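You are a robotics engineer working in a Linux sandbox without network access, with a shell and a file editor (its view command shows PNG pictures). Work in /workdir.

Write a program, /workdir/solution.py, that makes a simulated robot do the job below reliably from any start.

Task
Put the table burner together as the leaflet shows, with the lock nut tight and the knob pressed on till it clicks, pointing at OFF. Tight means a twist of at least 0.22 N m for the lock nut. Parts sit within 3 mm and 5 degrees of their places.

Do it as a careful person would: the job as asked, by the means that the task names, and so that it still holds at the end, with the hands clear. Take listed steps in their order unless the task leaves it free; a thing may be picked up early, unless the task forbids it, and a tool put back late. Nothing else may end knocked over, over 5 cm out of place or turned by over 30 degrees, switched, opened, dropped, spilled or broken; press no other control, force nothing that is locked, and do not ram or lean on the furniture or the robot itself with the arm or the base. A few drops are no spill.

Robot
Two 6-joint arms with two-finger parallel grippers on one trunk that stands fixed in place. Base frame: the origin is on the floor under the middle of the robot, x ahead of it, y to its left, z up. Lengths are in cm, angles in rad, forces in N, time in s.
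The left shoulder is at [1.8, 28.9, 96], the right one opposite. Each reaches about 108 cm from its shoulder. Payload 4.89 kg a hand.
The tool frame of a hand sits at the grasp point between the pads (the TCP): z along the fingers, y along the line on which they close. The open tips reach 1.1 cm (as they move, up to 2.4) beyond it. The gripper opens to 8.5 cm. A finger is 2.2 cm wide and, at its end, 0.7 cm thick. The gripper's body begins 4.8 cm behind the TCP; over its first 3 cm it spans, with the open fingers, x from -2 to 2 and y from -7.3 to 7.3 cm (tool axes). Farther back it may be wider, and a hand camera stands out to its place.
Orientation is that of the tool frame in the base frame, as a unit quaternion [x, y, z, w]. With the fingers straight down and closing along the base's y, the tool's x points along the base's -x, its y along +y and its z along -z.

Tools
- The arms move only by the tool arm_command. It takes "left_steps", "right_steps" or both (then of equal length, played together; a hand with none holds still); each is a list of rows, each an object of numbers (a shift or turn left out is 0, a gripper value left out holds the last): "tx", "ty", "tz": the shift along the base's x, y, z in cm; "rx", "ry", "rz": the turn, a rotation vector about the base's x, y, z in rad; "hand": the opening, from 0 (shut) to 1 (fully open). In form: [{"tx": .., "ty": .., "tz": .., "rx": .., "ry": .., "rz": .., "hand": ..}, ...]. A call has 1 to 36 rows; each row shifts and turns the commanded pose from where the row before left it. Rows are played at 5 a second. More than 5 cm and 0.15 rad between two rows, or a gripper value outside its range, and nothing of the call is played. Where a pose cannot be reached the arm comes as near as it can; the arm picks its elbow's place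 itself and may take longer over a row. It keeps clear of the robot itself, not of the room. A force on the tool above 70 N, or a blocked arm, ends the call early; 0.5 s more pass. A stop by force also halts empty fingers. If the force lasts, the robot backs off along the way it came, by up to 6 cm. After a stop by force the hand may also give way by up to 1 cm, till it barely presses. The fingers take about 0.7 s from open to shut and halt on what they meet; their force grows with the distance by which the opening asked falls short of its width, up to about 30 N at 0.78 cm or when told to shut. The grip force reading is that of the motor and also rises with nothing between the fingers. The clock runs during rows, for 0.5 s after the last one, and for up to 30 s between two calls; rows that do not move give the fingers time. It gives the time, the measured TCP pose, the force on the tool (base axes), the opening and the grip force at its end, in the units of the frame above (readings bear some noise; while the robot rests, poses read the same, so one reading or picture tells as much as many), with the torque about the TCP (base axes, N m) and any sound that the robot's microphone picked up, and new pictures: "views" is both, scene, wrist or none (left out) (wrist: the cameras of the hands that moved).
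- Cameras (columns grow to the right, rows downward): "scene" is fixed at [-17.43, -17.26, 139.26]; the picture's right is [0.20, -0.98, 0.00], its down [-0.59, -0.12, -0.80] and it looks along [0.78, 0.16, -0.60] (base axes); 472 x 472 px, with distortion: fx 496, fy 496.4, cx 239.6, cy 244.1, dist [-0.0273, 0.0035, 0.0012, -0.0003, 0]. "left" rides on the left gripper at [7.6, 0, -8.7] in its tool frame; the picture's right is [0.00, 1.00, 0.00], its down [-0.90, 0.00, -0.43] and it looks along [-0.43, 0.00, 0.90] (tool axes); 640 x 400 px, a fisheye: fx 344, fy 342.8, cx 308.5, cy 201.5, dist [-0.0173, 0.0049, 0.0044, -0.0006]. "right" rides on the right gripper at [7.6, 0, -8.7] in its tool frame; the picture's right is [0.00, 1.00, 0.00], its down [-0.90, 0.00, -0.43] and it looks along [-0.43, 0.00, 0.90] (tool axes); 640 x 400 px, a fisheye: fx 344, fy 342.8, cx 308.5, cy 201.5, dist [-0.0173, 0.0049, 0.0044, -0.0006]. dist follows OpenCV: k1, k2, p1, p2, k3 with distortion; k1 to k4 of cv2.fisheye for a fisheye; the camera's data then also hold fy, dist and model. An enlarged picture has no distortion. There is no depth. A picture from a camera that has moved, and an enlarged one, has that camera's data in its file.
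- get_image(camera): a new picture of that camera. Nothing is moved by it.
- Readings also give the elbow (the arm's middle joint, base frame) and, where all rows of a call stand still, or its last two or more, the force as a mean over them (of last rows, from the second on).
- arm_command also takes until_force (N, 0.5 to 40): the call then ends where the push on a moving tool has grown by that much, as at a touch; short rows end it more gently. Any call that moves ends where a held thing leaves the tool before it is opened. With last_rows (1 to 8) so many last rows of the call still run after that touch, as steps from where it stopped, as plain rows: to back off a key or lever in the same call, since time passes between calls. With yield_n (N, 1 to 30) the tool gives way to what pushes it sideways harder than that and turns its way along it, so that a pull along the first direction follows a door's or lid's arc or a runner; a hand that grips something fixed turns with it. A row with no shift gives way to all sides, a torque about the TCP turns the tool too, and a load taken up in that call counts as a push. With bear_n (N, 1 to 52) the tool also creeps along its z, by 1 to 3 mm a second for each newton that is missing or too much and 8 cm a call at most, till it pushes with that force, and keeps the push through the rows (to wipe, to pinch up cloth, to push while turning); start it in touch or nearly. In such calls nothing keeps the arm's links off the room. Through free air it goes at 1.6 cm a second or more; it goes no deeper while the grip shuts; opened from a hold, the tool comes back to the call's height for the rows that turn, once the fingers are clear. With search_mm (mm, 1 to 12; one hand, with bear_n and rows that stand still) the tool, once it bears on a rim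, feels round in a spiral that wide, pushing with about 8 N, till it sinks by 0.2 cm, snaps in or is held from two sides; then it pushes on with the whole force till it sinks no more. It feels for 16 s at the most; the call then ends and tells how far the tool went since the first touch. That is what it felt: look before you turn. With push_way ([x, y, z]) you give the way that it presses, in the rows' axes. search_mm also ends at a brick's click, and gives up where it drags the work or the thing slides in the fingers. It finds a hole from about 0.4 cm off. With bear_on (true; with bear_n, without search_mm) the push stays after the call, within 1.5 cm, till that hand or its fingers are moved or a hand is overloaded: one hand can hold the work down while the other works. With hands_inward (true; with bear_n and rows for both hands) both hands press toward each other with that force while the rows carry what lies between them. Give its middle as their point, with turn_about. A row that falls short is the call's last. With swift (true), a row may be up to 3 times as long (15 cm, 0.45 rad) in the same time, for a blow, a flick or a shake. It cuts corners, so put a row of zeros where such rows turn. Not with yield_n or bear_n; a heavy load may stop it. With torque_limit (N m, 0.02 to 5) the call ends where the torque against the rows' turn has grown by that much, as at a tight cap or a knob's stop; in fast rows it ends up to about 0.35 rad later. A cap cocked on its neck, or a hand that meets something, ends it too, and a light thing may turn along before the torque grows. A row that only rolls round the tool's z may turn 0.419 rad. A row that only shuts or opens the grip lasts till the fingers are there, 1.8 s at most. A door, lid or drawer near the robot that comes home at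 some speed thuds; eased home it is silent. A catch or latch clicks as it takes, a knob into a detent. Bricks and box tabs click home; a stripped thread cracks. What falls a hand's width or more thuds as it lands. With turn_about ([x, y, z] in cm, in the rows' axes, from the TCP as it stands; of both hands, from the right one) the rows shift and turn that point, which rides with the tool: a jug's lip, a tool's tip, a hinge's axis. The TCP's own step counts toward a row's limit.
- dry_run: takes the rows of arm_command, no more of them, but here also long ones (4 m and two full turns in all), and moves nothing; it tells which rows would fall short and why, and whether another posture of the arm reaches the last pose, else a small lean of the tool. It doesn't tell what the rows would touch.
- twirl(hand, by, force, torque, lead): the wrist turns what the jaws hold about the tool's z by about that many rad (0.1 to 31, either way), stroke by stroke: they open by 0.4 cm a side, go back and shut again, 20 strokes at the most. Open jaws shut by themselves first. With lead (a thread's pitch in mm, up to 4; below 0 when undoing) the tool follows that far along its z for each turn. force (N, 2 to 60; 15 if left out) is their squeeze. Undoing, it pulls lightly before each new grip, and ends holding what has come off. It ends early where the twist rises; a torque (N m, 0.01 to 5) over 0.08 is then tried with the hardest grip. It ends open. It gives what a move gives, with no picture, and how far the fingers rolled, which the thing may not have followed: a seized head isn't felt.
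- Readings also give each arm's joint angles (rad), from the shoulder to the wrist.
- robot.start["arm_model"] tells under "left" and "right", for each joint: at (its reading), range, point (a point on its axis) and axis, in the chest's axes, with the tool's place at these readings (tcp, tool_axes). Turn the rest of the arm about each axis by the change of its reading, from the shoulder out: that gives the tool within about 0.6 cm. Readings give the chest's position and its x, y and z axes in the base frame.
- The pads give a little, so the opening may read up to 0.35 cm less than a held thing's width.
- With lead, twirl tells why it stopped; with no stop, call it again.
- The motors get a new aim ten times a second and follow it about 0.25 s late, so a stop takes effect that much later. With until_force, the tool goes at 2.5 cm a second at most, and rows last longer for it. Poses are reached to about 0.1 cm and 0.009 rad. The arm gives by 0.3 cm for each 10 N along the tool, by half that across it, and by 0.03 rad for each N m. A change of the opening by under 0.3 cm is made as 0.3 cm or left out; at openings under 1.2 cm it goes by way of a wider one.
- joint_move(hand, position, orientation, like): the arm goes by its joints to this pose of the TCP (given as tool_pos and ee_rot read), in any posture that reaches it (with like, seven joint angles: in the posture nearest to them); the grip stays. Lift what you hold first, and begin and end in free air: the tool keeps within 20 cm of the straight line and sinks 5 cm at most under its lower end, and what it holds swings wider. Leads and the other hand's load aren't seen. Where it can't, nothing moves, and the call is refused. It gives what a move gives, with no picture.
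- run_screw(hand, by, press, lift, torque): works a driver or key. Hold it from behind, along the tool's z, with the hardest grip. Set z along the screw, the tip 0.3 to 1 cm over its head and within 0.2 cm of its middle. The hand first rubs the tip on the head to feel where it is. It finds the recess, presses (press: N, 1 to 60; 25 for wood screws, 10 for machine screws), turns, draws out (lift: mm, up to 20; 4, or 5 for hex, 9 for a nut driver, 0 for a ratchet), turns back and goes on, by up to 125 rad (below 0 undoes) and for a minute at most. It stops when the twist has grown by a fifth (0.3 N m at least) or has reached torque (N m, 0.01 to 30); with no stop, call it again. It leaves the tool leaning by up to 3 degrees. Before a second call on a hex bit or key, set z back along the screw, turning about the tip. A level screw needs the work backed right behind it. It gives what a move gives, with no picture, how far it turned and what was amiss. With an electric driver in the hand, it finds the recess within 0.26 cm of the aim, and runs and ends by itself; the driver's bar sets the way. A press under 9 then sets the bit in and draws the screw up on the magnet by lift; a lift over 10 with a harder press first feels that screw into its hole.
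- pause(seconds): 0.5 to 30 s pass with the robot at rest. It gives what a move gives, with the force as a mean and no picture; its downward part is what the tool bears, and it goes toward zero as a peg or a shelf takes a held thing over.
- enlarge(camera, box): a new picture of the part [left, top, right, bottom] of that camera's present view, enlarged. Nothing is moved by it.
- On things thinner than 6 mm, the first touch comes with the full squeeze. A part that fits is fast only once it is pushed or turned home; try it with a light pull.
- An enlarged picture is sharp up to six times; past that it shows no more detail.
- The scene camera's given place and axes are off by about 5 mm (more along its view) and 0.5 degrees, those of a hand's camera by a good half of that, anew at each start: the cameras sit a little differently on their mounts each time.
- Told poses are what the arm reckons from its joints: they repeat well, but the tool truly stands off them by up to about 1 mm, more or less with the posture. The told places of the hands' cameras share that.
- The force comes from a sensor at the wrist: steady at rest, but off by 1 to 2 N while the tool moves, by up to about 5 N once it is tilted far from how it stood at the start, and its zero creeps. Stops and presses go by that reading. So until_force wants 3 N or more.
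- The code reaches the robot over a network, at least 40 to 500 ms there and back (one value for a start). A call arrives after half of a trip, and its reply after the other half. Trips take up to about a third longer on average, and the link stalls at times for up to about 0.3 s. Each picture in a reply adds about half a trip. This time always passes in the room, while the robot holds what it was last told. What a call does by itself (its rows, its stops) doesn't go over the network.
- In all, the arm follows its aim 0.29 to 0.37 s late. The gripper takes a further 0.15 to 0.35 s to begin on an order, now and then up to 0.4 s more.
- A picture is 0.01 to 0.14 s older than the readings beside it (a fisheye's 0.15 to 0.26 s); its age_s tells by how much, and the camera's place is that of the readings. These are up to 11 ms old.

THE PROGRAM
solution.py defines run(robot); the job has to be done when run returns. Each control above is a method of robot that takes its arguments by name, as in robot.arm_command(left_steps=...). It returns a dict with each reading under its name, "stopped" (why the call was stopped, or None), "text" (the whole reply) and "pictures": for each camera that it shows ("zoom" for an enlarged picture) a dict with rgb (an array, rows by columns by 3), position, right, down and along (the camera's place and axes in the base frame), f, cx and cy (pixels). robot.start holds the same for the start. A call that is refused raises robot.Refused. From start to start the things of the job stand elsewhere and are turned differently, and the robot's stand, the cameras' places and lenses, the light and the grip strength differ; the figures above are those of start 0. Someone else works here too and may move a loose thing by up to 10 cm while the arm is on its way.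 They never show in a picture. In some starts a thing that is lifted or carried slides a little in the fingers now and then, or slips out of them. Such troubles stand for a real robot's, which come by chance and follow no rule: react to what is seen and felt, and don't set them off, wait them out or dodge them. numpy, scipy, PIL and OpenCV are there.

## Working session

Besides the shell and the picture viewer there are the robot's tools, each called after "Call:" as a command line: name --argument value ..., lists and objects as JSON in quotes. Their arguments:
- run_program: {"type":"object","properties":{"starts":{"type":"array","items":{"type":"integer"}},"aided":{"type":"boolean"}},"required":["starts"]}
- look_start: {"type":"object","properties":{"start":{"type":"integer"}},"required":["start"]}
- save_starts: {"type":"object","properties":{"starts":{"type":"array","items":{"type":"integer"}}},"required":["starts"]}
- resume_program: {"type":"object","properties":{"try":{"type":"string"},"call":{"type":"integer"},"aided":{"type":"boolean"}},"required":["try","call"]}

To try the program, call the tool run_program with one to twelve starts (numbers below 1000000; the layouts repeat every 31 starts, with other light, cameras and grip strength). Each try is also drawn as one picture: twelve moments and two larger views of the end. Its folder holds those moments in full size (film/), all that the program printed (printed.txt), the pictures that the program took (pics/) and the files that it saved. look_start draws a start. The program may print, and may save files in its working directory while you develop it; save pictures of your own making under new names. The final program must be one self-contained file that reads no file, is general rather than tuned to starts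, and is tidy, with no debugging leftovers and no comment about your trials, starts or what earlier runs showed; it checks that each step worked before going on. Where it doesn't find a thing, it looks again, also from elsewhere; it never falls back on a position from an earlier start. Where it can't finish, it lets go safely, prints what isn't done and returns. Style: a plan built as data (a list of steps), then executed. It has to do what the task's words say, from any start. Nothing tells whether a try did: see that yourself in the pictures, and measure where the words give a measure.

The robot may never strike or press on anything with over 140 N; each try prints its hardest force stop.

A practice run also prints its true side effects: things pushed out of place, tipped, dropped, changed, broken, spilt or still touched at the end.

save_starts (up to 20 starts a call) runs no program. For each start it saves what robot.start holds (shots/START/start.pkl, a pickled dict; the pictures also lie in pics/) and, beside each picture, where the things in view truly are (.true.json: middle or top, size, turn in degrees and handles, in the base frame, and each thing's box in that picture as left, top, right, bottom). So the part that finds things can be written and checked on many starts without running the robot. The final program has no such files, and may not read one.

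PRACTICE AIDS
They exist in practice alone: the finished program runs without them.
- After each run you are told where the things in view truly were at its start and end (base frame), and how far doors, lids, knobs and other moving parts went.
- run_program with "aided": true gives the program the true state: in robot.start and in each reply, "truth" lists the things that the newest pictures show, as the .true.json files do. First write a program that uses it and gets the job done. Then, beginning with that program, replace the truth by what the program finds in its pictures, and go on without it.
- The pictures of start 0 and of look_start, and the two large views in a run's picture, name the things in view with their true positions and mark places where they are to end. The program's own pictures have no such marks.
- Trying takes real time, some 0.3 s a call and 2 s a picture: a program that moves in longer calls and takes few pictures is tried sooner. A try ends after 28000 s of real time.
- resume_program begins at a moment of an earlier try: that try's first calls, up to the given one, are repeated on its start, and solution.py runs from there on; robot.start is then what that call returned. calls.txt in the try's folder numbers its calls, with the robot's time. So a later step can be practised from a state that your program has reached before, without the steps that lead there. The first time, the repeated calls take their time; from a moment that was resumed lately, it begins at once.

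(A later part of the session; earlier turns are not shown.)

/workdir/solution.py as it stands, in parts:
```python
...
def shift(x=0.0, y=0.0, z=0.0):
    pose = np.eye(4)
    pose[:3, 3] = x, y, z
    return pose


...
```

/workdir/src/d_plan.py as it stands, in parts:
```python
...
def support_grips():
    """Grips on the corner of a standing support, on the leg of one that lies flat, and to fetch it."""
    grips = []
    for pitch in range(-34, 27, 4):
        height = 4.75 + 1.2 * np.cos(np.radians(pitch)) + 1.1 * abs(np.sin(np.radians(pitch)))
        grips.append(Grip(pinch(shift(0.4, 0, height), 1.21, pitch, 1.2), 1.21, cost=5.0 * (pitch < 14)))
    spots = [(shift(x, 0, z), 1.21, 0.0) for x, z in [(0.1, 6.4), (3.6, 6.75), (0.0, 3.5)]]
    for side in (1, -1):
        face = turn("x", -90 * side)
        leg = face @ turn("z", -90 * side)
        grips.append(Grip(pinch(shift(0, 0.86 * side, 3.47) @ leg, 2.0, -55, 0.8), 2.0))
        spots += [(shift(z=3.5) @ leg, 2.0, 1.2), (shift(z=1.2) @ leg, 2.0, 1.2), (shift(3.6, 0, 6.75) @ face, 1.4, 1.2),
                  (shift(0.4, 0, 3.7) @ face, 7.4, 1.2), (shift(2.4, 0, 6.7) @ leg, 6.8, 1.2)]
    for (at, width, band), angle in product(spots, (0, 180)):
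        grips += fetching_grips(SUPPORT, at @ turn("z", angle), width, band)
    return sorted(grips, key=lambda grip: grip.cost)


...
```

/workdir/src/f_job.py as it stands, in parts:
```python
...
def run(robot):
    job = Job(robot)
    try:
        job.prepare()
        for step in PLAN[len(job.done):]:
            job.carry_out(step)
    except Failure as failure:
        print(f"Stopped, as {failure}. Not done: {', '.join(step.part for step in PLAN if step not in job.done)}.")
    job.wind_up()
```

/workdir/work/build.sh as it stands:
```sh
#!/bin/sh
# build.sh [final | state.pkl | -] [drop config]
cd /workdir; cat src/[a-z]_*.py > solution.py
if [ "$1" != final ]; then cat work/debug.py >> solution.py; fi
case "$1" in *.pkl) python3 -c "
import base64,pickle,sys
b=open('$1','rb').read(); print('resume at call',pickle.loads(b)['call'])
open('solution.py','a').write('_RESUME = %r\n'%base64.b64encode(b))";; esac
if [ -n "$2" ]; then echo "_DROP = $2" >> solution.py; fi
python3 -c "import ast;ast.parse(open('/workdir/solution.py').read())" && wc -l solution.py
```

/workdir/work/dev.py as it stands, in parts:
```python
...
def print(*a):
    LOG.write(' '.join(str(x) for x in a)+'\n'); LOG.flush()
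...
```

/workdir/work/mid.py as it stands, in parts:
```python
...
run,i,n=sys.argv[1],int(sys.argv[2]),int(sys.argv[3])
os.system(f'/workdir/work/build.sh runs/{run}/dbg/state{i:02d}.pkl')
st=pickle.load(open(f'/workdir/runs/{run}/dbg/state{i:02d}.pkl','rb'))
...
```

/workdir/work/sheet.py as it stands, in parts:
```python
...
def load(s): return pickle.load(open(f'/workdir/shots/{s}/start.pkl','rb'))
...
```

View /workdir/shots/30/pics/000_scene.png

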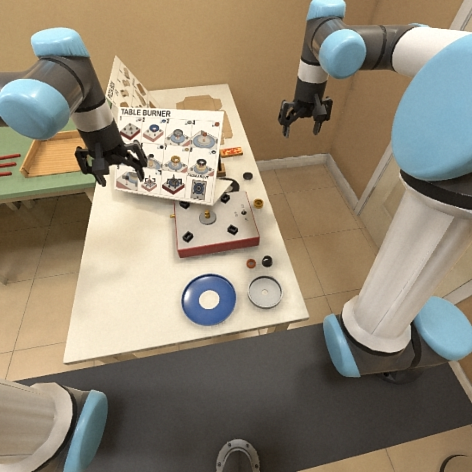

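View /workdir/shots/30/pics/000_left.png

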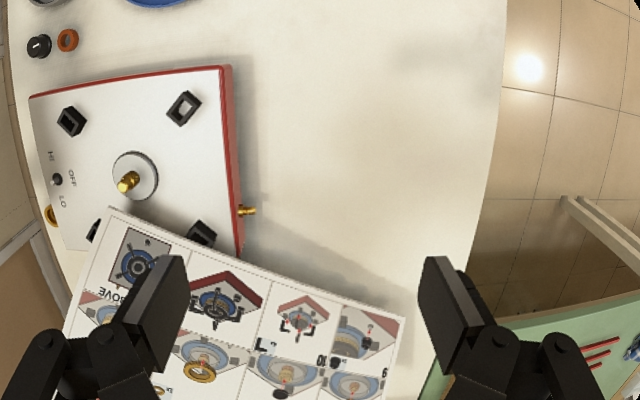

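```bash
cd /workdir; python3 -c "
import json
for s in (30,0,1,61,92,123):
  print('start',s)
  for t in json.load(open('shots/%d/pics/000_scene.true.json'%s))['things']:
    if s==30 or 'leaf' in t['name'] or 'card' in t['name'] or 'body' in t['name']: print({k:v for k,v in t.items() if k!='box'})
"; cat runs/016_start30/printed.txt | tail -5; grep -n "STEP\|TROUBLE\|FAILED" runs/016_start30/log.txt
```

```text
start 30
{'name': 'burner body', 'centre': [58.4, -3.0, 78.8], 'size': [23.0, 29.5, 9.6], 'yaw': 1.0, 'tilt': 0, 'foot_top_z': [74.0, 83.6]}
{'name': 'pan support', 'centre': [90.4, -10.0, 78.1], 'size': [6.8, 1.2, 7.4], 'yaw': 179.0, 'tilt': 3, 'foot_top_z': [74.3, 82.0]}
{'name': 'pan support', 'centre': [90.5, -5.7, 78.1], 'size': [6.8, 1.2, 7.4], 'yaw': 176.0, 'tilt': 3, 'foot_top_z': [74.2, 82.0]}
{'name': 'pan support', 'centre': [90.7, -1.4, 78.1], 'size': [6.8, 1.2, 7.4], 'yaw': 179.0, 'tilt': 6, 'foot_top_z': [74.1, 82.1]}
{'name': 'pan support', 'centre': [90.8, 3.2, 78.1], 'size': [6.8, 1.2, 7.4], 'yaw': 178.0, 'tilt': 5, 'foot_top_z': [74.1, 82.1]}
{'name': 'drip dish', 'centre': [31.0, 1.6, 74.7], 'size': [16.6, 16.6, 1.4], 'yaw': 2.0, 'tilt': 0, 'foot_top_z': [74.0, 75.4]}
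{'name': 'burner base', 'centre': [30.1, -15.6, 75.0], 'size': [10.8, 10.8, 2.0], 'yaw': 7.0, 'tilt': 0, 'foot_top_z': [74.0, 76.0]}
{'name': 'small flame crown', 'centre': [66.4, -22.0, 75.0], 'size': [3.8, 3.8, 2.0], 'yaw': -14.0, 'tilt': 0, 'foot_top_z': [74.0, 76.0]}
{'name': 'small enamel disc', 'centre': [83.2, -21.2, 74.7], 'size': [4.2, 4.2, 1.5], 'yaw': 3.0, 'tilt': 0, 'foot_top_z': [74.0, 75.5]}
{'name': 'enamel ring', 'centre': [77.8, -10.8, 74.7], 'size': [11.4, 11.4, 1.5], 'yaw': 0.0, 'tilt': 0, 'foot_top_z': [74.0, 75.5]}
{'name': 'lock nut', 'centre': [40.8, -13.6, 74.6], 'size': [3.2, 3.2, 1.2], 'yaw': -17.0, 'tilt': 0, 'foot_top_z': [74.0, 75.2]}
{'name': 'gas knob', 'centre': [40.6, -19.0, 75.1], 'size': [3.4, 3.2, 2.3], 'yaw': 8.0, 'tilt': 0, 'foot_top_z': [74.0, 76.3]}
{'name': 'leaflet', 'centre': [82.0, 9.2, 91.6], 'size': [42.0, 19.3, 26.5], 'yaw': -119.0, 'tilt': 16, 'foot_top_z': [74.0, 109.2]}
start 0
{'name': 'burner body', 'centre': [55.9, -10.0, 78.8], 'size': [23.0, 29.5, 9.6], 'yaw': 3.0, 'tilt': 0, 'foot_top_z': [74.0, 83.6]}
{'name': 'leaflet', 'centre': [63.0, 26.5, 87.3], 'size': [42.0, 19.3, 26.5], 'yaw': -6.0, 'tilt': 0, 'foot_top_z': [74.0, 100.5]}
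start 1
{'name': 'burner body', 'centre': [56.5, -5.4, 78.8], 'size': [23.0, 29.5, 9.6], 'yaw': 2.0, 'tilt': 0, 'foot_top_z': [74.0, 83.6]}
{'name': 'leaflet', 'centre': [49.9, 24.6, 87.3], 'size': [42.0, 19.3, 26.5], 'yaw': 0.0, 'tilt': 0, 'foot_top_z': [74.0, 100.5]}
start 61
{'name': 'burner body', 'centre': [58.4, -3.0, 78.8], 'size': [23.0, 29.5, 9.6], 'yaw': 1.0, 'tilt': 0, 'foot_top_z': [74.0, 83.6]}
{'name': 'leaflet', 'centre': [82.0, 9.2, 91.6], 'size': [42.0, 19.3, 26.5], 'yaw': -119.0, 'tilt': 16, 'foot_top_z': [74.0, 109.2]}
start 92
{'name': 'burner body', 'centre': [58.4, -3.0, 78.8], 'size': [23.0, 29.5, 9.6], 'yaw': 1.0, 'tilt': 0, 'foot_top_z': [74.0, 83.6]}
{'name': 'leaflet', 'centre': [82.0, 9.2, 91.6], 'size': [42.0, 19.3, 26.5], 'yaw': -119.0, 'tilt': 16, 'foot_top_z': [74.0, 109.2]}
start 123
{'name': 'burner body', 'centre': [58.4, -3.0, 78.8], 'size': [23.0, 29.5, 9.6], 'yaw': 1.0, 'tilt': 0, 'foot_top_z': [74.0, 83.6]}
{'name': 'leaflet', 'centre': [82.0, 9.2, 91.6], 'size': [42.0, 19.3, 26.5], 'yaw': -119.0, 'tilt': 16, 'foot_top_z': [74.0, 109.2]}
The drip dish: a move was stopped in row 5 (right hand): the held thing left the tool; the commanded pose is now the measured one
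Stopped, as the large flame crown is not to be seen. Not done: large flame crown, enamel ring, gas knob, pan support, pan support, pan support, pan support.
76:[53 107s] ==== STEP 0 drip dish
78:[54 111s] TROUBLE a move was stopped in row 5 (right hand): the held thing left the tool; the commanded pose is now the measured one
156:[111 226s] ==== STEP 1 burner base
178:[130 264s] ==== STEP 2 lock nut
210:[156 509s] ==== STEP 3 small flame crown
232:[175 546s] ==== STEP 4 small enamel disc
257:[194 582s] ==== STEP 5 large flame crown
```

View /workdir/runs/016_start30/film.png

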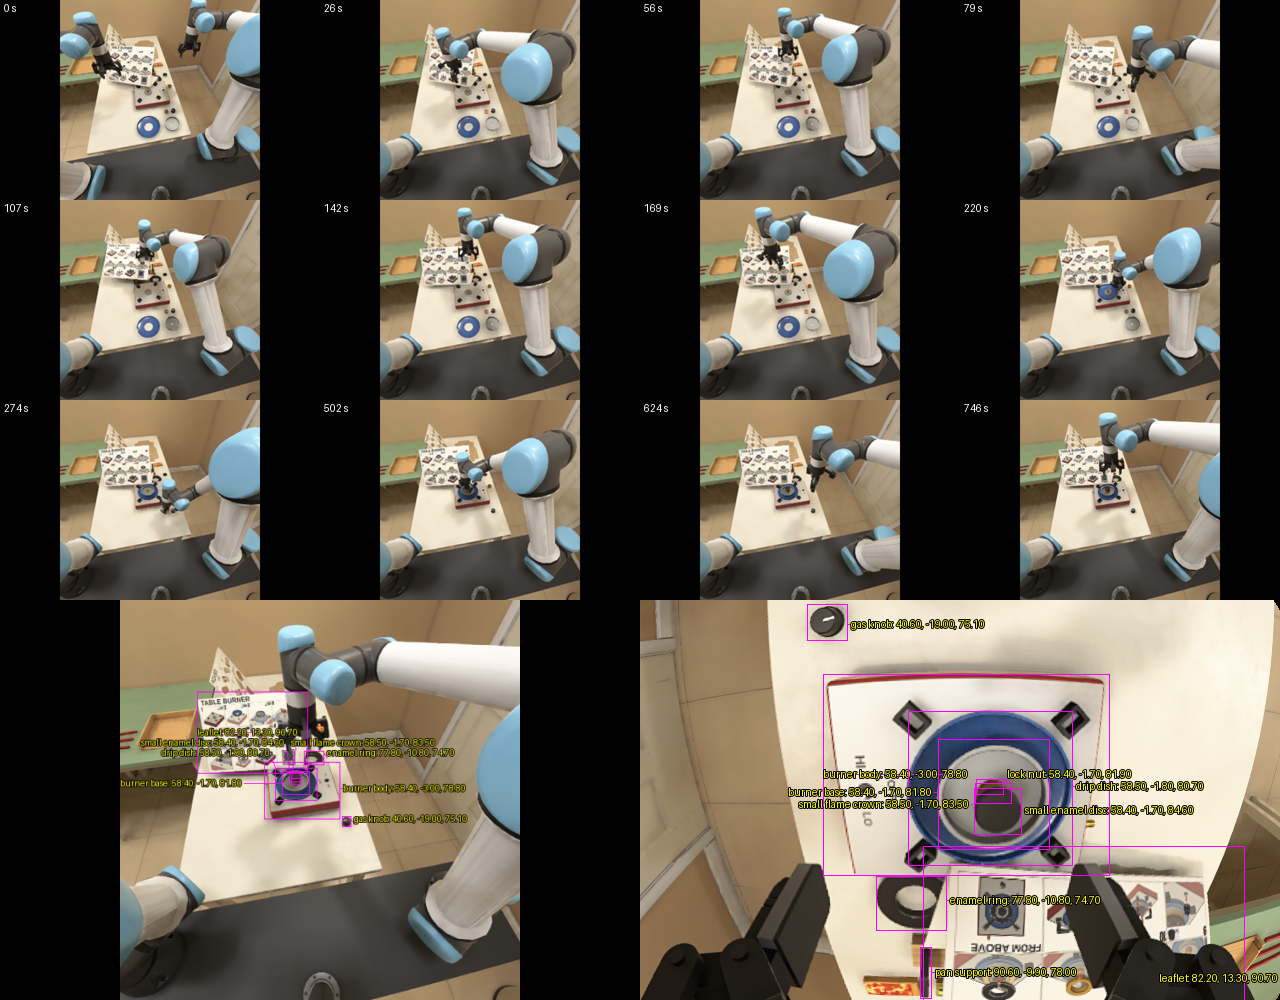

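```bash
cd /workdir; cp -r src src_v5
cat > work/strip.py <<'E'
import ast,sys
p='/workdir/solution.py'; s=open(p).read(); L=s.split('\n'); drop=set()
for n in ast.walk(ast.parse(s)):
    if isinstance(n,ast.Expr) and isinstance(n.value,ast.Call) and getattr(n.value.func,'id','')=='note':
        drop|=set(range(n.lineno-1,n.end_lineno))
s='\n'.join(l for i,l in enumerate(L) if i not in drop).replace('PLAN[len(job.done):]','PLAN').rstrip('\n')+'\n'
open(p,'w').write(s)
E
python3 - <<'E'
import re
p='/workdir/work/build.sh'; s=open(p).read()
s=s.replace('if [ "$1" != final ]; then cat work/debug.py >> solution.py; fi','if [ "$1" != final ]; then cat work/debug.py >> solution.py; else python3 work/strip.py; fi')
open(p,'w').write(s)
p='/workdir/src/d_plan.py'; s=open(p).read()
a='''        spots += [(shift(z=3.5) @ leg, 2.0, 1.2), (shift(z=1.2) @ leg, 2.0, 1.2), (shift(3.6, 0, 6.75) @ face, 1.4, 1.2),
                  (shift(0.4, 0, 3.7) @ face, 7.4, 1.2), (shift(2.4, 0, 6.7) @ leg, 6.8, 1.2)]
'''
b='''        spots += [(shift(x, 0, z) @ way, width, 1.2) for x, z, way, width in [
            (0, 3.5, leg, 2.0), (0, 1.2, leg, 2.0), (3.6, 6.75, face, 1.4), (0.4, 3.7, face, 7.4), (2.4, 6.7, leg, 6.8)]]
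'''
assert a in s
b='''        holds = [(0.0, 3.5, leg, 2.0), (0.0, 1.2, leg, 2.0), (3.6, 6.75, face, 1.4), (0.4, 3.7, face, 7.4),
                 (2.4, 6.7, leg, 6.8)]
        spots += [(shift(x, 0, z) @ way, width, 1.2) for x, z, way, width in holds]
'''
open(p,'w').write(s.replace(a,b))
p='/workdir/src/f_job.py'; s=open(p).read()
s=re.sub(r'\n *note\("pressed".*','',s); open(p,'w').write(s)
E
work/build.sh final; awk 'length>120{print FILENAME": "FNR": "length}' solution.py; python3 -m pyflakes solution.py 2>&1 | head; grep -n "note\|open(" solution.py
python3 - <<'E'
import ast,re,collections
s=open('/workdir/solution.py').read(); t=ast.parse(s)
names=set()
for n in ast.walk(t):
    if isinstance(n,(ast.FunctionDef,ast.ClassDef)): names.add(n.name)
    if isinstance(n,ast.Name) and isinstance(n.ctx,ast.Store): names.add(n.id)
    if isinstance(n,ast.Attribute) and isinstance(n.ctx,ast.Store): names.add(n.attr)
    if isinstance(n,ast.alias): names.add(n.asname or n.name)
    if isinstance(n,ast.arg): names.add(n.arg)
for k in sorted(names):
    if len(re.findall(r'\b%s\b'%re.escape(k),s))<2: print('once',k)
E
```

```text
1581 solution.py
python3.13: No module named pyflakes
once _knob
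once _point
once run
```

Call:
run_program --starts '[1000,1001,1002,1003,1004,1005,1006,1007,1008,1009,1010,1011]'

```text
start 1000: the program ran to its end; ended at 705 s after 298 calls; force stops 0; side effects: none; picture: runs/027_start1000/film.png
truly, at the start (base frame, cm): burner body middle [57.5, -4.8, 78.8], turned 1.0 degrees; pan support middle [90.7, -4.0, 78.1], turned -175.0 degrees; pan support middle [90.3, 0.4, 78.1], turned -175.0 degrees; pan support middle [89.9, 4.8, 78.1], turned -175.0 degrees; pan support middle [89.6, 9.1, 78.1], turned -175.0 degrees; drip dish middle [33.1, 7.5, 74.7], turned 9.0 degrees; burner base middle [30.0, -16.1, 75.0], turned 12.0 degrees; small flame crown middle [74.5, -21.8, 75.0], turned 5.0 degrees; small enamel disc middle [85.9, -21.4, 74.7], turned -28.0 degrees; large flame crown middle [77.3, 6.0, 75.0], turned 6.0 degrees; enamel ring middle [77.3, -9.2, 74.7], turned 0.0 degrees; lock nut middle [42.1, -10.9, 74.6], turned -31.0 degrees; gas knob middle [40.6, -16.9, 75.1], turned 16.0 degrees; leaflet middle [65.5, 25.3, 87.3], turned -2.0 degrees; drying block middle [88.8, 2.5, 75.2], turned 5.0 degrees
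truly, at the end (base frame, cm): burner body middle [57.5, -4.8, 78.8], turned 1.0 degrees; pan support middle [63.1, -9.1, 83.6], turned -44.0 degrees; pan support middle [63.0, 2.1, 83.6], turned 46.0 degrees; pan support middle [51.8, -9.2, 83.6], turned -134.0 degrees; pan support middle [51.8, 2.1, 83.6], turned 136.0 degrees; drip dish middle [57.4, -3.5, 80.7], turned 9.0 degrees; burner base middle [57.5, -3.5, 81.8], turned 13.0 degrees; small flame crown middle [57.5, -3.5, 83.5], turned 5.0 degrees; small enamel disc middle [57.5, -3.5, 84.6], turned -30.0 degrees; large flame crown middle [57.5, -3.5, 83.1], turned 6.0 degrees; enamel ring middle [57.5, -3.5, 84.3], turned 1.0 degrees; lock nut middle [57.4, -3.5, 81.9], turned -49.0 degrees; gas knob middle [57.6, -16.3, 81.4], turned 0.0 degrees; leaflet middle [65.5, 25.3, 87.3], turned -2.0 degrees

start 1001: the program ran to its end; ended at 1194 s after 441 calls; force stops 0; side effects: none; picture: runs/027_start1001/film.png
truly, at the start (base frame, cm): burner body middle [56.2, -6.4, 78.8], turned 4.0 degrees; pan support middle [92.6, -6.0, 78.1], turned -170.0 degrees; pan support middle [91.8, -1.7, 78.1], turned -170.0 degrees; pan support middle [91.0, 2.7, 78.1], turned -170.0 degrees; pan support middle [90.2, 7.0, 78.1], turned -170.0 degrees; drip dish middle [30.4, 0.8, 74.7], turned -1.0 degrees; burner base middle [30.1, -18.1, 75.0], turned 14.0 degrees; small flame crown middle [74.4, -19.8, 75.0], turned -3.0 degrees; small enamel disc middle [81.2, -22.3, 74.7], turned 16.0 degrees; large flame crown middle [78.3, 3.8, 75.0], turned -2.0 degrees; enamel ring middle [77.0, -9.8, 74.7], turned -5.0 degrees; lock nut middle [40.5, -14.8, 74.6], turned 3.0 degrees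; gas knob middle [40.3, -22.6, 75.1], turned -1.0 degrees; leaflet middle [57.1, 24.4, 87.3], turned 4.0 degrees; drying block middle [90.1, 0.3, 75.2], turned 10.0 degrees
truly, at the end (base frame, cm): burner body middle [56.2, -6.4, 78.8], turned 4.0 degrees; pan support middle [62.2, -10.4, 83.6], turned -41.0 degrees; pan support middle [61.5, 0.8, 83.6], turned 49.0 degrees; pan support middle [50.9, -11.1, 83.6], turned -131.0 degrees; pan support middle [50.2, 0.1, 83.6], turned 139.0 degrees; drip dish middle [56.2, -5.2, 80.7], turned -2.0 degrees; burner base middle [56.2, -5.1, 81.8], turned 15.0 degrees; small flame crown middle [56.2, -5.2, 83.5], turned -18.0 degrees; small enamel disc middle [56.2, -5.2, 84.6], turned -26.0 degrees; large flame crown middle [56.2, -5.1, 83.1], turned -18.0 degrees; enamel ring middle [56.2, -5.1, 84.3], turned -4.0 degrees; lock nut middle [56.2, -5.1, 81.9], turned -14.0 degrees; gas knob middle [56.9, -17.9, 81.4], turned 2.0 degrees; leaflet middle [57.1, 24.4, 87.3], turned 4.0 degrees
The small enamel disc: the fingers did not close on it as they should
The gas knob: a move was stopped in row 7 (right hand): the held thing left the tool; the commanded pose is now the measured one
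The pan support: a move was stopped in row 7 (right hand): the held thing left the tool; the commanded pose is now the measured one
The pan support: it does not go into its place
The pan support: it does not go into its place

start 1002: the program ran to its end; ended at 694 s after 297 calls; force stops 0; side effects: none; picture: runs/027_start1002/film.png
truly, at the start (base frame, cm): burner body middle [56.8, -4.3, 78.8], turned 2.0 degrees; pan support middle [90.7, -16.0, 78.1], turned -178.0 degrees; pan support middle [90.6, -11.6, 78.1], turned -178.0 degrees; pan support middle [90.4, -7.2, 78.1], turned -178.0 degrees; pan support middle [90.3, -2.8, 78.1], turned -178.0 degrees; drip dish middle [32.7, 3.1, 74.7], turned -3.0 degrees; burner base middle [28.1, -16.5, 75.0], turned -6.0 degrees; small flame crown middle [73.1, -17.8, 75.0], turned -3.0 degrees; small enamel disc middle [79.3, -19.8, 74.7], turned -14.0 degrees; large flame crown middle [78.0, 5.9, 75.0], turned -3.0 degrees; enamel ring middle [76.9, -7.4, 74.7], turned 0.0 degrees; lock nut middle [41.6, -10.7, 74.6], turned -9.0 degrees; gas knob middle [39.9, -20.9, 75.1], turned 22.0 degrees; leaflet middle [64.5, 26.9, 87.3], turned 0.0 degrees
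truly, at the end (base frame, cm): burner body middle [56.8, -4.3, 78.8], turned 2.0 degrees; pan support middle [62.6, -8.6, 83.6], turned -43.0 degrees; pan support middle [62.3, 2.7, 83.7], turned 47.0 degrees; pan support middle [51.3, -8.9, 83.6], turned -133.0 degrees; pan support middle [51.0, 2.4, 83.6], turned 137.0 degrees; drip dish middle [56.8, -3.2, 80.7], turned -9.0 degrees; burner base middle [56.8, -3.0, 81.8], turned -6.0 degrees; small flame crown middle [56.8, -3.2, 83.5], turned -4.0 degrees; small enamel disc middle [56.8, -3.2, 84.6], turned -10.0 degrees; large flame crown middle [56.8, -3.0, 83.1], turned -15.0 degrees; enamel ring middle [56.7, -3.0, 84.3], turned 0.0 degrees; lock nut middle [56.8, -3.1, 81.9], turned -26.0 degrees; gas knob middle [57.2, -15.9, 81.4], turned 1.0 degrees; leaflet middle [64.5, 26.9, 87.3], turned 0.0 degrees
The drip dish: it has slipped out of the fingers

start 1003: the program ran to its end; ended at 748 s after 302 calls; force stops 0; side effects: none; picture: runs/027_start1003/film.png
truly, at the start (base frame, cm): burner body middle [55.6, -4.7, 78.8], turned -1.0 degrees; pan support middle [90.0, -6.5, 78.1], turned -177.0 degrees; pan support middle [89.8, -2.1, 78.1], turned -177.0 degrees; pan support middle [89.5, 2.3, 78.1], turned -177.0 degrees; pan support middle [89.3, 6.6, 78.1], turned -177.0 degrees; drip dish middle [32.0, 3.1, 74.7], turned -2.0 degrees; burner base middle [29.1, -15.1, 75.0], turned 6.0 degrees; small flame crown middle [72.9, -20.8, 75.0], turned -6.0 degrees; small enamel disc middle [84.6, -21.4, 74.7], turned 30.0 degrees; large flame crown middle [75.7, 5.6, 75.0], turned 6.0 degrees; enamel ring middle [77.2, -10.4, 74.7], turned 0.0 degrees; lock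 nut middle [40.2, -10.7, 74.6], turned -1.0 degrees; gas knob middle [45.6, -23.4, 75.1], turned 8.0 degrees; leaflet middle [59.9, 25.5, 87.3], turned -6.0 degrees
truly, at the end (base frame, cm): burner body middle [55.6, -4.7, 78.8], turned -1.0 degrees; pan support middle [61.1, -9.2, 83.6], turned -46.0 degrees; pan support middle [61.3, 2.1, 83.6], turned 44.0 degrees; pan support middle [49.8, -9.0, 83.6], turned -136.0 degrees; pan support middle [50.1, 2.2, 83.6], turned 134.0 degrees; drip dish middle [55.6, -3.5, 80.7], turned -3.0 degrees; burner base middle [55.6, -3.5, 81.8], turned 5.0 degrees; small flame crown middle [55.6, -3.6, 83.5], turned -5.0 degrees; small enamel disc middle [55.6, -3.6, 84.6], turned 34.0 degrees; large flame crown middle [55.6, -3.5, 83.1], turned 6.0 degrees; enamel ring middle [55.5, -3.5, 84.3], turned 0.0 degrees; lock nut middle [55.6, -3.5, 81.9], turned -12.0 degrees; gas knob middle [55.4, -16.3, 81.4], turned -1.0 degrees; leaflet middle [59.9, 25.5, 87.3], turned -6.0 degrees

start 1004: the program ran to its end; ended at 848 s after 333 calls; force stops 0; side effects: gr support0 on the floor; picture: runs/027_start1004/film.png
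truly, at the start (base frame, cm): burner body middle [57.1, -7.4, 78.8], turned -4.0 degrees; pan support middle [90.2, -7.8, 78.1], turned -178.0 degrees; pan support middle [90.1, -3.4, 78.1], turned -178.0 degrees; pan support middle [89.9, 0.9, 78.1], turned -178.0 degrees; pan support middle [89.8, 5.3, 78.1], turned -178.0 degrees; drip dish middle [31.3, 1.4, 74.7], turned -7.0 degrees; burner base middle [29.4, -15.5, 75.0], turned 4.0 degrees; small flame crown middle [73.5, -20.2, 75.0], turned -4.0 degrees; small enamel disc middle [86.1, -20.3, 74.7], turned 8.0 degrees; large flame crown middle [77.3, 5.2, 75.0], turned -7.0 degrees; enamel ring middle [77.9, -10.1, 74.7], turned 1.0 degrees; lock nut middle [38.9, -12.1, 74.6], turned 19.0 degrees; gas knob middle [40.5, -21.7, 75.1], turned 2.0 degrees; leaflet middle [56.0, 24.2, 87.3], turned 1.0 degrees
truly, at the end (base frame, cm): burner body middle [57.1, -7.4, 78.8], turned -4.0 degrees; pan support middle [103.0, -0.6, 0.6], turned 143.0 degrees; pan support middle [63.2, -0.9, 83.6], turned 41.0 degrees; pan support middle [51.2, -11.4, 83.6], turned -139.0 degrees; pan support middle [51.9, -0.2, 83.6], turned 131.0 degrees; drip dish middle [57.2, -6.0, 80.7], turned -26.0 degrees; burner base middle [57.2, -6.1, 81.8], turned 3.0 degrees; small flame crown middle [57.2, -6.2, 83.5], turned -4.0 degrees; small enamel disc middle [57.2, -6.2, 84.6], turned 10.0 degrees; large flame crown middle [57.2, -6.1, 83.1], turned -8.0 degrees; enamel ring middle [57.2, -6.1, 84.3], turned 1.0 degrees; lock nut middle [57.2, -6.1, 81.9], turned 5.0 degrees; gas knob middle [56.4, -18.9, 81.4], turned -3.0 degrees; leaflet middle [56.0, 24.2, 87.3], turned 1.0 degrees
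The drip dish: a move was stopped in row 6 (right hand): the held thing left the tool; the commanded pose is now the measured one
The pan support: a move was stopped in row 16 (right hand): the held thing left the tool; the commanded pose is now the measured one
Stopped, as the pan support is not to be seen. Not done: pan support.

start 1005: the program ran to its end; ended at 777 s after 340 calls; force stops 0; side effects: none; picture: runs/027_start1005/film.png
truly, at the start (base frame, cm): burner body middle [56.0, -4.6, 78.8], turned -2.0 degrees; pan support middle [89.5, -10.9, 78.1], turned -178.0 degrees; pan support middle [89.4, -6.5, 78.1], turned -178.0 degrees; pan support middle [89.3, -2.1, 78.1], turned -178.0 degrees; pan support middle [89.1, 2.3, 78.1], turned -178.0 degrees; drip dish middle [32.2, 0.3, 74.7], turned 2.0 degrees; burner base middle [28.4, -16.2, 75.0], turned -7.0 degrees; small flame crown middle [72.4, -21.9, 75.0], turned 11.0 degrees; small enamel disc middle [86.1, -17.9, 74.7], turned -11.0 degrees; large flame crown middle [76.6, 5.8, 75.0], turned 1.0 degrees; enamel ring middle [76.0, -8.4, 74.7], turned -3.0 degrees; lock nut middle [39.0, -13.2, 74.6], turned -6.0 degrees; gas knob middle [40.4, -23.2, 75.1], turned 9.0 degrees; leaflet middle [58.1, 26.9, 87.3], turned -8.0 degrees; drying block middle [88.0, -4.3, 75.2], turned 2.0 degrees; hummus pot middle [101.0, 7.5, 75.0], turned 0.0 degrees
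truly, at the end (base frame, cm): burner body middle [55.9, -4.6, 78.8], turned -2.0 degrees; pan support middle [61.4, -9.3, 83.6], turned -47.0 degrees; pan support middle [61.9, 2.0, 83.6], turned 43.0 degrees; pan support middle [50.1, -8.8, 83.7], turned -137.0 degrees; pan support middle [50.6, 2.5, 83.6], turned 133.0 degrees; drip dish middle [55.9, -3.4, 80.7], turned 2.0 degrees; burner base middle [56.0, -3.4, 81.8], turned -9.0 degrees; small flame crown middle [56.0, -3.4, 83.5], turned 13.0 degrees; small enamel disc middle [56.0, -3.5, 84.6], turned -102.0 degrees; large flame crown middle [56.0, -3.4, 83.1], turned 0.0 degrees; enamel ring middle [56.0, -3.3, 84.3], turned -4.0 degrees; lock nut middle [56.0, -3.4, 81.9], turned -16.0 degrees; gas knob middle [55.5, -16.2, 81.4], turned -4.0 degrees; leaflet middle [58.1, 26.9, 87.3], turned -8.0 degrees
The lock nut: it is not where it was
The lock nut: a move was stopped in row 6 (right hand): the held thing left the tool; the commanded pose is now the measured one
The small enamel disc: a move was stopped in row 17 (right hand): the held thing left the tool; the commanded pose is now the measured one

start 1006: the program ran to its end; ended at 768 s after 332 calls; force stops 0; side effects: none; picture: runs/027_start1006/film.png
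truly, at the start (base frame, cm): burner body middle [57.2, -6.5, 78.8], turned 5.0 degrees; pan support middle [92.3, -11.6, 78.1], turned -172.0 degrees; pan support middle [91.7, -7.2, 78.1], turned -172.0 degrees; pan support middle [91.1, -2.8, 78.1], turned -172.0 degrees; pan support middle [90.5, 1.5, 78.1], turned -172.0 degrees; drip dish middle [33.8, 2.2, 74.7], turned 0.0 degrees; burner base middle [29.1, -16.0, 75.0], turned 17.0 degrees; small flame crown middle [75.0, -21.2, 75.0], turned 13.0 degrees; small enamel disc middle [81.1, -19.0, 74.7], turned -3.0 degrees; large flame crown middle [77.4, 5.6, 75.0], turned -3.0 degrees; enamel ring middle [77.3, -9.2, 74.7], turned 0.0 degrees; lock nut middle [39.8, -11.6, 74.6], turned 13.0 degrees; gas knob middle [39.7, -18.6, 75.1], turned 35.0 degrees; leaflet middle [51.6, 35.5, 81.6], turned -42.0 degrees
truly, at the end (base frame, cm): burner body middle [57.2, -6.5, 78.8], turned 5.0 degrees; pan support middle [63.2, -10.4, 83.6], turned -40.0 degrees; pan support middle [62.3, 0.9, 83.6], turned 50.0 degrees; pan support middle [52.0, -11.3, 83.6], turned -130.0 degrees; pan support middle [51.0, -0.1, 83.6], turned 140.0 degrees; drip dish middle [57.1, -5.2, 80.7], turned -7.0 degrees; burner base middle [57.2, -5.2, 81.8], turned 17.0 degrees; small flame crown middle [57.1, -5.2, 83.5], turned 15.0 degrees; small enamel disc middle [57.1, -5.3, 84.6], turned 13.0 degrees; large flame crown middle [57.2, -5.2, 83.1], turned -2.0 degrees; enamel ring middle [57.2, -5.1, 84.3], turned 14.0 degrees; lock nut middle [57.1, -5.2, 81.9], turned -4.0 degrees; gas knob middle [58.2, -18.0, 81.4], turned 3.0 degrees; leaflet middle [51.6, 35.5, 81.6], turned -42.0 degrees
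The drip dish: a move was stopped in row 7 (right hand): the held thing left the tool; the commanded pose is now the measured one
The enamel ring: a move was stopped in row 5 (right hand): the held thing left the tool; the commanded pose is now the measured one

start 1007: the program ran to its end; ended at 780 s after 298 calls; force stops 0; side effects: none; picture: runs/027_start1007/film.png
truly, at the start (base frame, cm): burner body middle [56.6, -6.1, 78.8], turned 4.0 degrees; pan support middle [92.5, -15.9, 78.1], turned -176.0 degrees; pan support middle [92.2, -11.6, 78.1], turned -176.0 degrees; pan support middle [91.8, -7.2, 78.1], turned -176.0 degrees; pan support middle [91.5, -2.8, 78.1], turned -176.0 degrees; drip dish middle [32.5, 2.3, 74.7], turned -3.0 degrees; burner base middle [30.4, -14.0, 75.0], turned -7.0 degrees; small flame crown middle [74.7, -19.9, 75.0], turned -29.0 degrees; small enamel disc middle [81.6, -22.0, 74.7], turned 3.0 degrees; large flame crown middle [77.0, 5.7, 75.0], turned -1.0 degrees; enamel ring middle [78.6, -9.0, 74.7], turned -6.0 degrees; lock nut middle [40.3, -13.1, 74.6], turned -3.0 degrees; gas knob middle [40.6, -20.8, 75.1], turned 5.0 degrees; leaflet middle [58.1, 25.2, 87.3], turned -7.0 degrees
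truly, at the end (base frame, cm): burner body middle [56.6, -6.1, 78.8], turned 4.0 degrees; pan support middle [62.5, -10.1, 83.6], turned -41.0 degrees; pan support middle [61.8, 1.1, 83.6], turned 49.0 degrees; pan support middle [51.2, -10.8, 83.6], turned -131.0 degrees; pan support middle [50.5, 0.5, 83.7], turned 139.0 degrees; drip dish middle [56.5, -4.8, 80.7], turned -17.0 degrees; burner base middle [56.5, -4.8, 81.8], turned -6.0 degrees; small flame crown middle [56.5, -4.9, 83.5], turned -27.0 degrees; small enamel disc middle [56.5, -4.9, 84.6], turned 5.0 degrees; large flame crown middle [56.5, -4.8, 83.1], turned 0.0 degrees; enamel ring middle [56.5, -4.7, 84.3], turned -6.0 degrees; lock nut middle [56.5, -4.8, 81.9], turned -13.0 degrees; gas knob middle [57.3, -17.6, 81.4], turned 4.0 degrees; leaflet middle [58.1, 25.2, 87.3], turned -7.0 degrees

start 1008: the program ran to its end; ended at 674 s after 298 calls; force stops 0; side effects: none; picture: runs/027_start1008/film.png
truly, at the start (base frame, cm): burner body middle [58.0, -5.0, 78.8], turned 1.0 degrees; pan support middle [89.9, -5.2, 78.1], turned 173.0 degrees; pan support middle [90.4, -0.8, 78.1], turned 173.0 degrees; pan support middle [90.9, 3.5, 78.1], turned 173.0 degrees; pan support middle [91.4, 7.9, 78.1], turned 173.0 degrees; drip dish middle [35.3, 0.8, 74.7], turned 4.0 degrees; burner base middle [28.3, -15.4, 75.0], turned 0.0 degrees; small flame crown middle [73.5, -23.2, 75.0], turned -7.0 degrees; small enamel disc middle [83.4, -19.9, 74.7], turned 6.0 degrees; large flame crown middle [77.6, 4.4, 75.0], turned 6.0 degrees; enamel ring middle [77.3, -9.2, 74.7], turned 0.0 degrees; lock nut middle [39.9, -13.4, 74.6], turned 10.0 degrees; gas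 knob middle [40.4, -22.1, 75.1], turned 16.0 degrees; leaflet middle [66.6, 24.4, 87.3], turned 2.0 degrees
truly, at the end (base frame, cm): burner body middle [58.0, -5.0, 78.8], turned 1.0 degrees; pan support middle [63.7, -9.3, 83.6], turned -44.0 degrees; pan support middle [63.5, 2.0, 83.6], turned 46.0 degrees; pan support middle [52.4, -9.5, 83.7], turned -134.0 degrees; pan support middle [52.2, 1.8, 83.6], turned 136.0 degrees; drip dish middle [58.0, -3.8, 80.7], turned 6.0 degrees; burner base middle [58.0, -3.8, 81.8], turned -1.0 degrees; small flame crown middle [58.0, -3.8, 83.5], turned -3.0 degrees; small enamel disc middle [58.0, -3.9, 84.6], turned 11.0 degrees; large flame crown middle [58.0, -3.7, 83.1], turned 7.0 degrees; enamel ring middle [58.0, -3.7, 84.3], turned 0.0 degrees; lock nut middle [57.9, -3.8, 81.9], turned -7.0 degrees; gas knob middle [58.2, -16.6, 81.4], turned -1.0 degrees; leaflet middle [66.6, 24.4, 87.3], turned 2.0 degrees

start 1009: the program ran to its end; ended at 756 s after 307 calls; force stops 0; side effects: none; picture: runs/027_start1009/film.png
truly, at the start (base frame, cm): burner body middle [57.3, -7.4, 78.8], turned 2.0 degrees; pan support middle [92.3, -16.4, 78.1], turned -179.0 degrees; pan support middle [92.2, -12.0, 78.1], turned -179.0 degrees; pan support middle [92.2, -7.6, 78.1], turned -179.0 degrees; pan support middle [92.1, -3.2, 78.1], turned -179.0 degrees; drip dish middle [34.4, 1.5, 74.7], turned -5.0 degrees; burner base middle [30.3, -15.8, 75.0], turned -11.0 degrees; small flame crown middle [73.7, -22.0, 75.0], turned -20.0 degrees; small enamel disc middle [81.7, -20.2, 74.7], turned 27.0 degrees; large flame crown middle [77.7, 4.3, 75.0], turned 1.0 degrees; enamel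 ring middle [79.5, -9.4, 74.7], turned 8.0 degrees; lock nut middle [40.7, -14.6, 74.6], turned 3.0 degrees; gas knob middle [40.2, -19.5, 75.1], turned 0.0 degrees; leaflet middle [56.8, 26.5, 87.3], turned -11.0 degrees
truly, at the end (base frame, cm): burner body middle [57.3, -7.4, 78.8], turned 2.0 degrees; pan support middle [63.0, -11.6, 83.6], turned -43.0 degrees; pan support middle [62.7, -0.4, 83.6], turned 47.0 degrees; pan support middle [51.8, -12.0, 83.6], turned -133.0 degrees; pan support middle [51.4, -0.7, 83.6], turned 137.0 degrees; drip dish middle [57.2, -6.2, 80.7], turned -35.0 degrees; burner base middle [57.2, -6.1, 81.8], turned -10.0 degrees; small flame crown middle [57.2, -6.2, 83.5], turned -21.0 degrees; small enamel disc middle [57.2, -6.3, 84.6], turned 28.0 degrees; large flame crown middle [57.2, -6.1, 83.1], turned 2.0 degrees; enamel ring middle [57.2, -6.1, 84.3], turned 9.0 degrees; lock nut middle [57.2, -6.2, 81.9], turned -58.0 degrees; gas knob middle [57.6, -19.0, 81.4], turned 1.0 degrees; leaflet middle [56.8, 26.5, 87.3], turned -11.0 degrees
The drip dish: the fingers met something on their way down

start 1010: the program ran to its end; ended at 927 s after 368 calls; force stops 0; side effects: none; picture: runs/027_start1010/film.png
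truly, at the start (base frame, cm): burner body middle [58.0, -7.0, 78.8], turned 1.0 degrees; pan support middle [90.2, -7.1, 78.1], turned 171.0 degrees; pan support middle [90.9, -2.7, 78.1], turned 171.0 degrees; pan support middle [91.5, 1.6, 78.1], turned 171.0 degrees; pan support middle [92.2, 6.0, 78.1], turned 171.0 degrees; drip dish middle [31.7, 9.2, 74.7], turned -11.0 degrees; burner base middle [29.9, -15.3, 75.0], turned -12.0 degrees; small flame crown middle [75.1, -20.3, 75.0], turned -9.0 degrees; small enamel disc middle [85.5, -20.3, 74.7], turned -17.0 degrees; large flame crown middle [77.0, 4.7, 75.0], turned 1.0 degrees; enamel ring middle [77.3, -9.2, 74.7], turned 0.0 degrees; lock nut middle [39.3, -4.5, 74.6], turned 23.0 degrees; gas knob middle [41.9, -21.2, 75.1], turned -16.0 degrees; leaflet middle [67.0, 24.5, 87.3], turned -2.0 degrees
truly, at the end (base frame, cm): burner body middle [58.0, -7.0, 78.8], turned 1.0 degrees; pan support middle [63.8, -11.3, 83.6], turned -44.0 degrees; pan support middle [63.5, 0.1, 83.7], turned 46.0 degrees; pan support middle [52.5, -11.6, 83.6], turned -134.0 degrees; pan support middle [52.2, -0.3, 83.6], turned 136.0 degrees; drip dish middle [57.9, -5.8, 80.7], turned -10.0 degrees; burner base middle [57.9, -5.7, 81.8], turned -11.0 degrees; small flame crown middle [58.0, -5.8, 83.5], turned -9.0 degrees; small enamel disc middle [58.0, -5.9, 84.6], turned -14.0 degrees; large flame crown middle [57.9, -5.8, 83.1], turned 1.0 degrees; enamel ring middle [57.8, -5.9, 84.3], turned 1.0 degrees; lock nut middle [58.0, -5.8, 81.9], turned -20.0 degrees; gas knob middle [58.3, -18.6, 81.4], turned -1.0 degrees; leaflet middle [67.0, 24.5, 87.3], turned -2.0 degrees
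The lock nut: the fingers did not close on it as they should
The pan support: it met something on its way down
The pan support: it does not go into its place
The pan support: it does not go into its place

start 1011: the program ran to its end; ended at 767 s after 344 calls; force stops 0; side effects: none; picture: runs/027_start1011/film.png
truly, at the start (base frame, cm): burner body middle [56.4, -4.1, 78.8], turned -5.0 degrees; pan support middle [90.2, -3.8, 78.1], turned 177.0 degrees; pan support middle [90.4, 0.6, 78.1], turned 177.0 degrees; pan support middle [90.6, 5.0, 78.1], turned 177.0 degrees; pan support middle [90.8, 9.4, 78.1], turned 177.0 degrees; drip dish middle [33.1, 1.2, 74.7], turned 4.0 degrees; burner base middle [27.6, -19.6, 75.0], turned 3.0 degrees; small flame crown middle [74.1, -20.6, 75.0], turned -15.0 degrees; small enamel disc middle [89.0, -10.8, 74.7], turned -20.0 degrees; large flame crown middle [77.5, 5.6, 75.0], turned 6.0 degrees; enamel ring middle [77.3, -9.2, 74.7], turned 0.0 degrees; lock nut middle [37.1, -14.6, 74.6], turned -4.0 degrees; gas knob middle [36.7, -19.9, 75.1], turned -8.0 degrees; leaflet middle [54.3, 27.3, 87.3], turned -8.0 degrees; drying block middle [89.1, 2.9, 75.2], turned -3.0 degrees
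truly, at the end (base frame, cm): burner body middle [56.4, -4.1, 78.8], turned -5.0 degrees; pan support middle [61.6, -9.0, 83.6], turned -50.0 degrees; pan support middle [62.6, 2.2, 83.6], turned 40.0 degrees; pan support middle [50.4, -8.0, 83.6], turned -140.0 degrees; pan support middle [51.3, 3.2, 83.6], turned 130.0 degrees; drip dish middle [56.4, -3.0, 80.7], turned 8.0 degrees; burner base middle [56.5, -2.9, 81.8], turned 2.0 degrees; small flame crown middle [56.5, -2.9, 83.5], turned -14.0 degrees; small enamel disc middle [56.5, -2.9, 84.6], turned -61.0 degrees; large flame crown middle [56.5, -2.8, 83.1], turned 7.0 degrees; enamel ring middle [56.6, -2.8, 84.3], turned -34.0 degrees; lock nut middle [56.5, -2.9, 81.9], turned -65.0 degrees; gas knob middle [55.4, -15.6, 81.4], turned -5.0 degrees; leaflet middle [54.3, 27.3, 87.3], turned -8.0 degrees
The enamel ring: the fingers did not close on it as they should
The gas knob: a move was stopped in row 7 (right hand): the held thing left the tool; the commanded pose is now the measured one
The pan support: it does not go into its place
```

```bash
cd /workdir; ls runs/027_start1004 runs/027_start1004/film; head -c 1500 runs/027_start1004/calls.txt; echo; tail -75 runs/027_start1004/calls.txt | cut -c1-330
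```

```text
runs/027_start1004:
calls.txt
film
film.png
pics
printed.txt
solution.py

runs/027_start1004/film:
00_0s.png
01_33s.png
02_56s.png
03_85s.png
04_111s.png
05_143s.png
06_172s.png
07_329s.png
08_444s.png
09_550s.png
10_686s.png
11_848s.png
1 3.5 s arm_command
2 5.9 s arm_command
3 7.6 s arm_command
4 7.7 s get_image
5 10.7 s arm_command
6 10.8 s enlarge
7 14.6 s arm_command
8 14.7 s enlarge
9 17.3 s arm_command
10 17.5 s enlarge
11 21.3 s arm_command
12 21.4 s enlarge
13 24.0 s arm_command
14 24.1 s enlarge
15 32.5 s arm_command
16 32.6 s get_image
17 34.4 s enlarge
18 37.5 s enlarge
19 39.1 s enlarge
20 39.7 s enlarge
21 40.2 s enlarge
22 41.1 s enlarge
23 42.5 s enlarge
24 43.8 s enlarge
25 45.1 s enlarge
26 49.1 s arm_command
27 49.2 s get_image
28 50.6 s enlarge
29 52.6 s enlarge
30 54.5 s enlarge
31 56.4 s enlarge
32 58.1 s enlarge
33 60.9 s arm_command
34 61.0 s get_image
35 66.1 s arm_command
36 66.2 s get_image
37 69.8 s arm_command
38 70.0 s get_image
39 72.0 s arm_command
40 73.9 s arm_command
41 75.5 s arm_command
42 77.6 s arm_command
43 77.7 s get_image
44 80.4 s arm_command
45 81.9 s arm_command
46 84.9 s arm_command
47 85.0 s get_image
48 87.0 s enlarge
49 87.8 s enlarge
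50 92.2 s arm_command
51 92.2 s get_image
52 94.3 s arm_command
53 96.0 s arm_command
54 97.5 s arm_command
55 99.7 s arm_command
56 99.8 s get_image
57 104.5 s arm_command
58 104.6 s get_image
59 105.3 s get_image
60 107.8 s arm_command
61 109.0 s arm_command
62 109.1 s get_image
63 111.0 s arm_command
64 114.7 s arm_command
65 116.2 s arm_command
66 118.4 s arm_command
67 121.5 s arm_command
68 121.7 s enlarge
69 125.5 s arm_command
70 125.6 s get_image
71 130.1 s arm_command
72 130.2 s enlarge
73 132.3 s arm_command
74 134.3 s
259 631.4 s enlarge
260 633.5 s arm_command
261 634.6 s arm_command
262 634.7 s enlarge
263 636.8 s arm_command
264 639.3 s arm_command
265 640.9 s arm_command
266 643.0 s arm_command
267 646.0 s arm_command
268 646.1 s enlarge
269 650.7 s arm_command
270 650.8 s get_image
271 654.6 s arm_command
272 654.7 s enlarge
273 656.7 s arm_command
274 658.5 s arm_command
275 660.2 s arm_command
276 662.4 s arm_command
277 662.5 s enlarge
278 668.5 s arm_command
279 668.6 s get_image
280 669.5 s enlarge
281 671.8 s arm_command
282 673.0 s arm_command
283 673.0 s enlarge
284 675.0 s arm_command
285 676.4 s arm_command
286 685.6 s arm_command
287 687.2 s arm_command
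288 689.4 s arm_command
289 692.1 s arm_command
290 692.2 s enlarge
291 698.1 s arm_command
292 698.2 s get_image
293 702.0 s arm_command
294 702.1 s enlarge
295 704.1 s arm_command
296 705.9 s arm_command
297 707.6 s arm_command
298 709.7 s arm_command
299 709.8 s enlarge
300 714.5 s arm_command
301 716.0 s arm_command
302 721.6 s arm_command
303 721.7 s get_image
304 724.9 s arm_command
305 725.0 s get_image
306 729.7 s arm_command
307 729.9 s get_image
308 731.0 s enlarge
309 733.8 s arm_command
310 733.9 s get_image
311 737.9 s arm_command
312 738.0 s get_image
313 742.1 s arm_command
314 742.2 s enlarge
315 746.0 s arm_command
316 746.1 s enlarge
317 768.7 s arm_command
318 768.8 s enlarge
319 772.7 s arm_command
320 772.8 s enlarge
321 785.0 s arm_command
322 785.1 s enlarge
323 788.9 s arm_command
324 789.0 s enlarge
325 810.0 s arm_command
326 810.1 s enlarge
327 813.9 s arm_command
328 814.0 s enlarge
329 831.8 s arm_command
330 831.9 s enlarge
331 835.7 s arm_command
332 835.8 s enlarge
333 848.0 s arm_command
```

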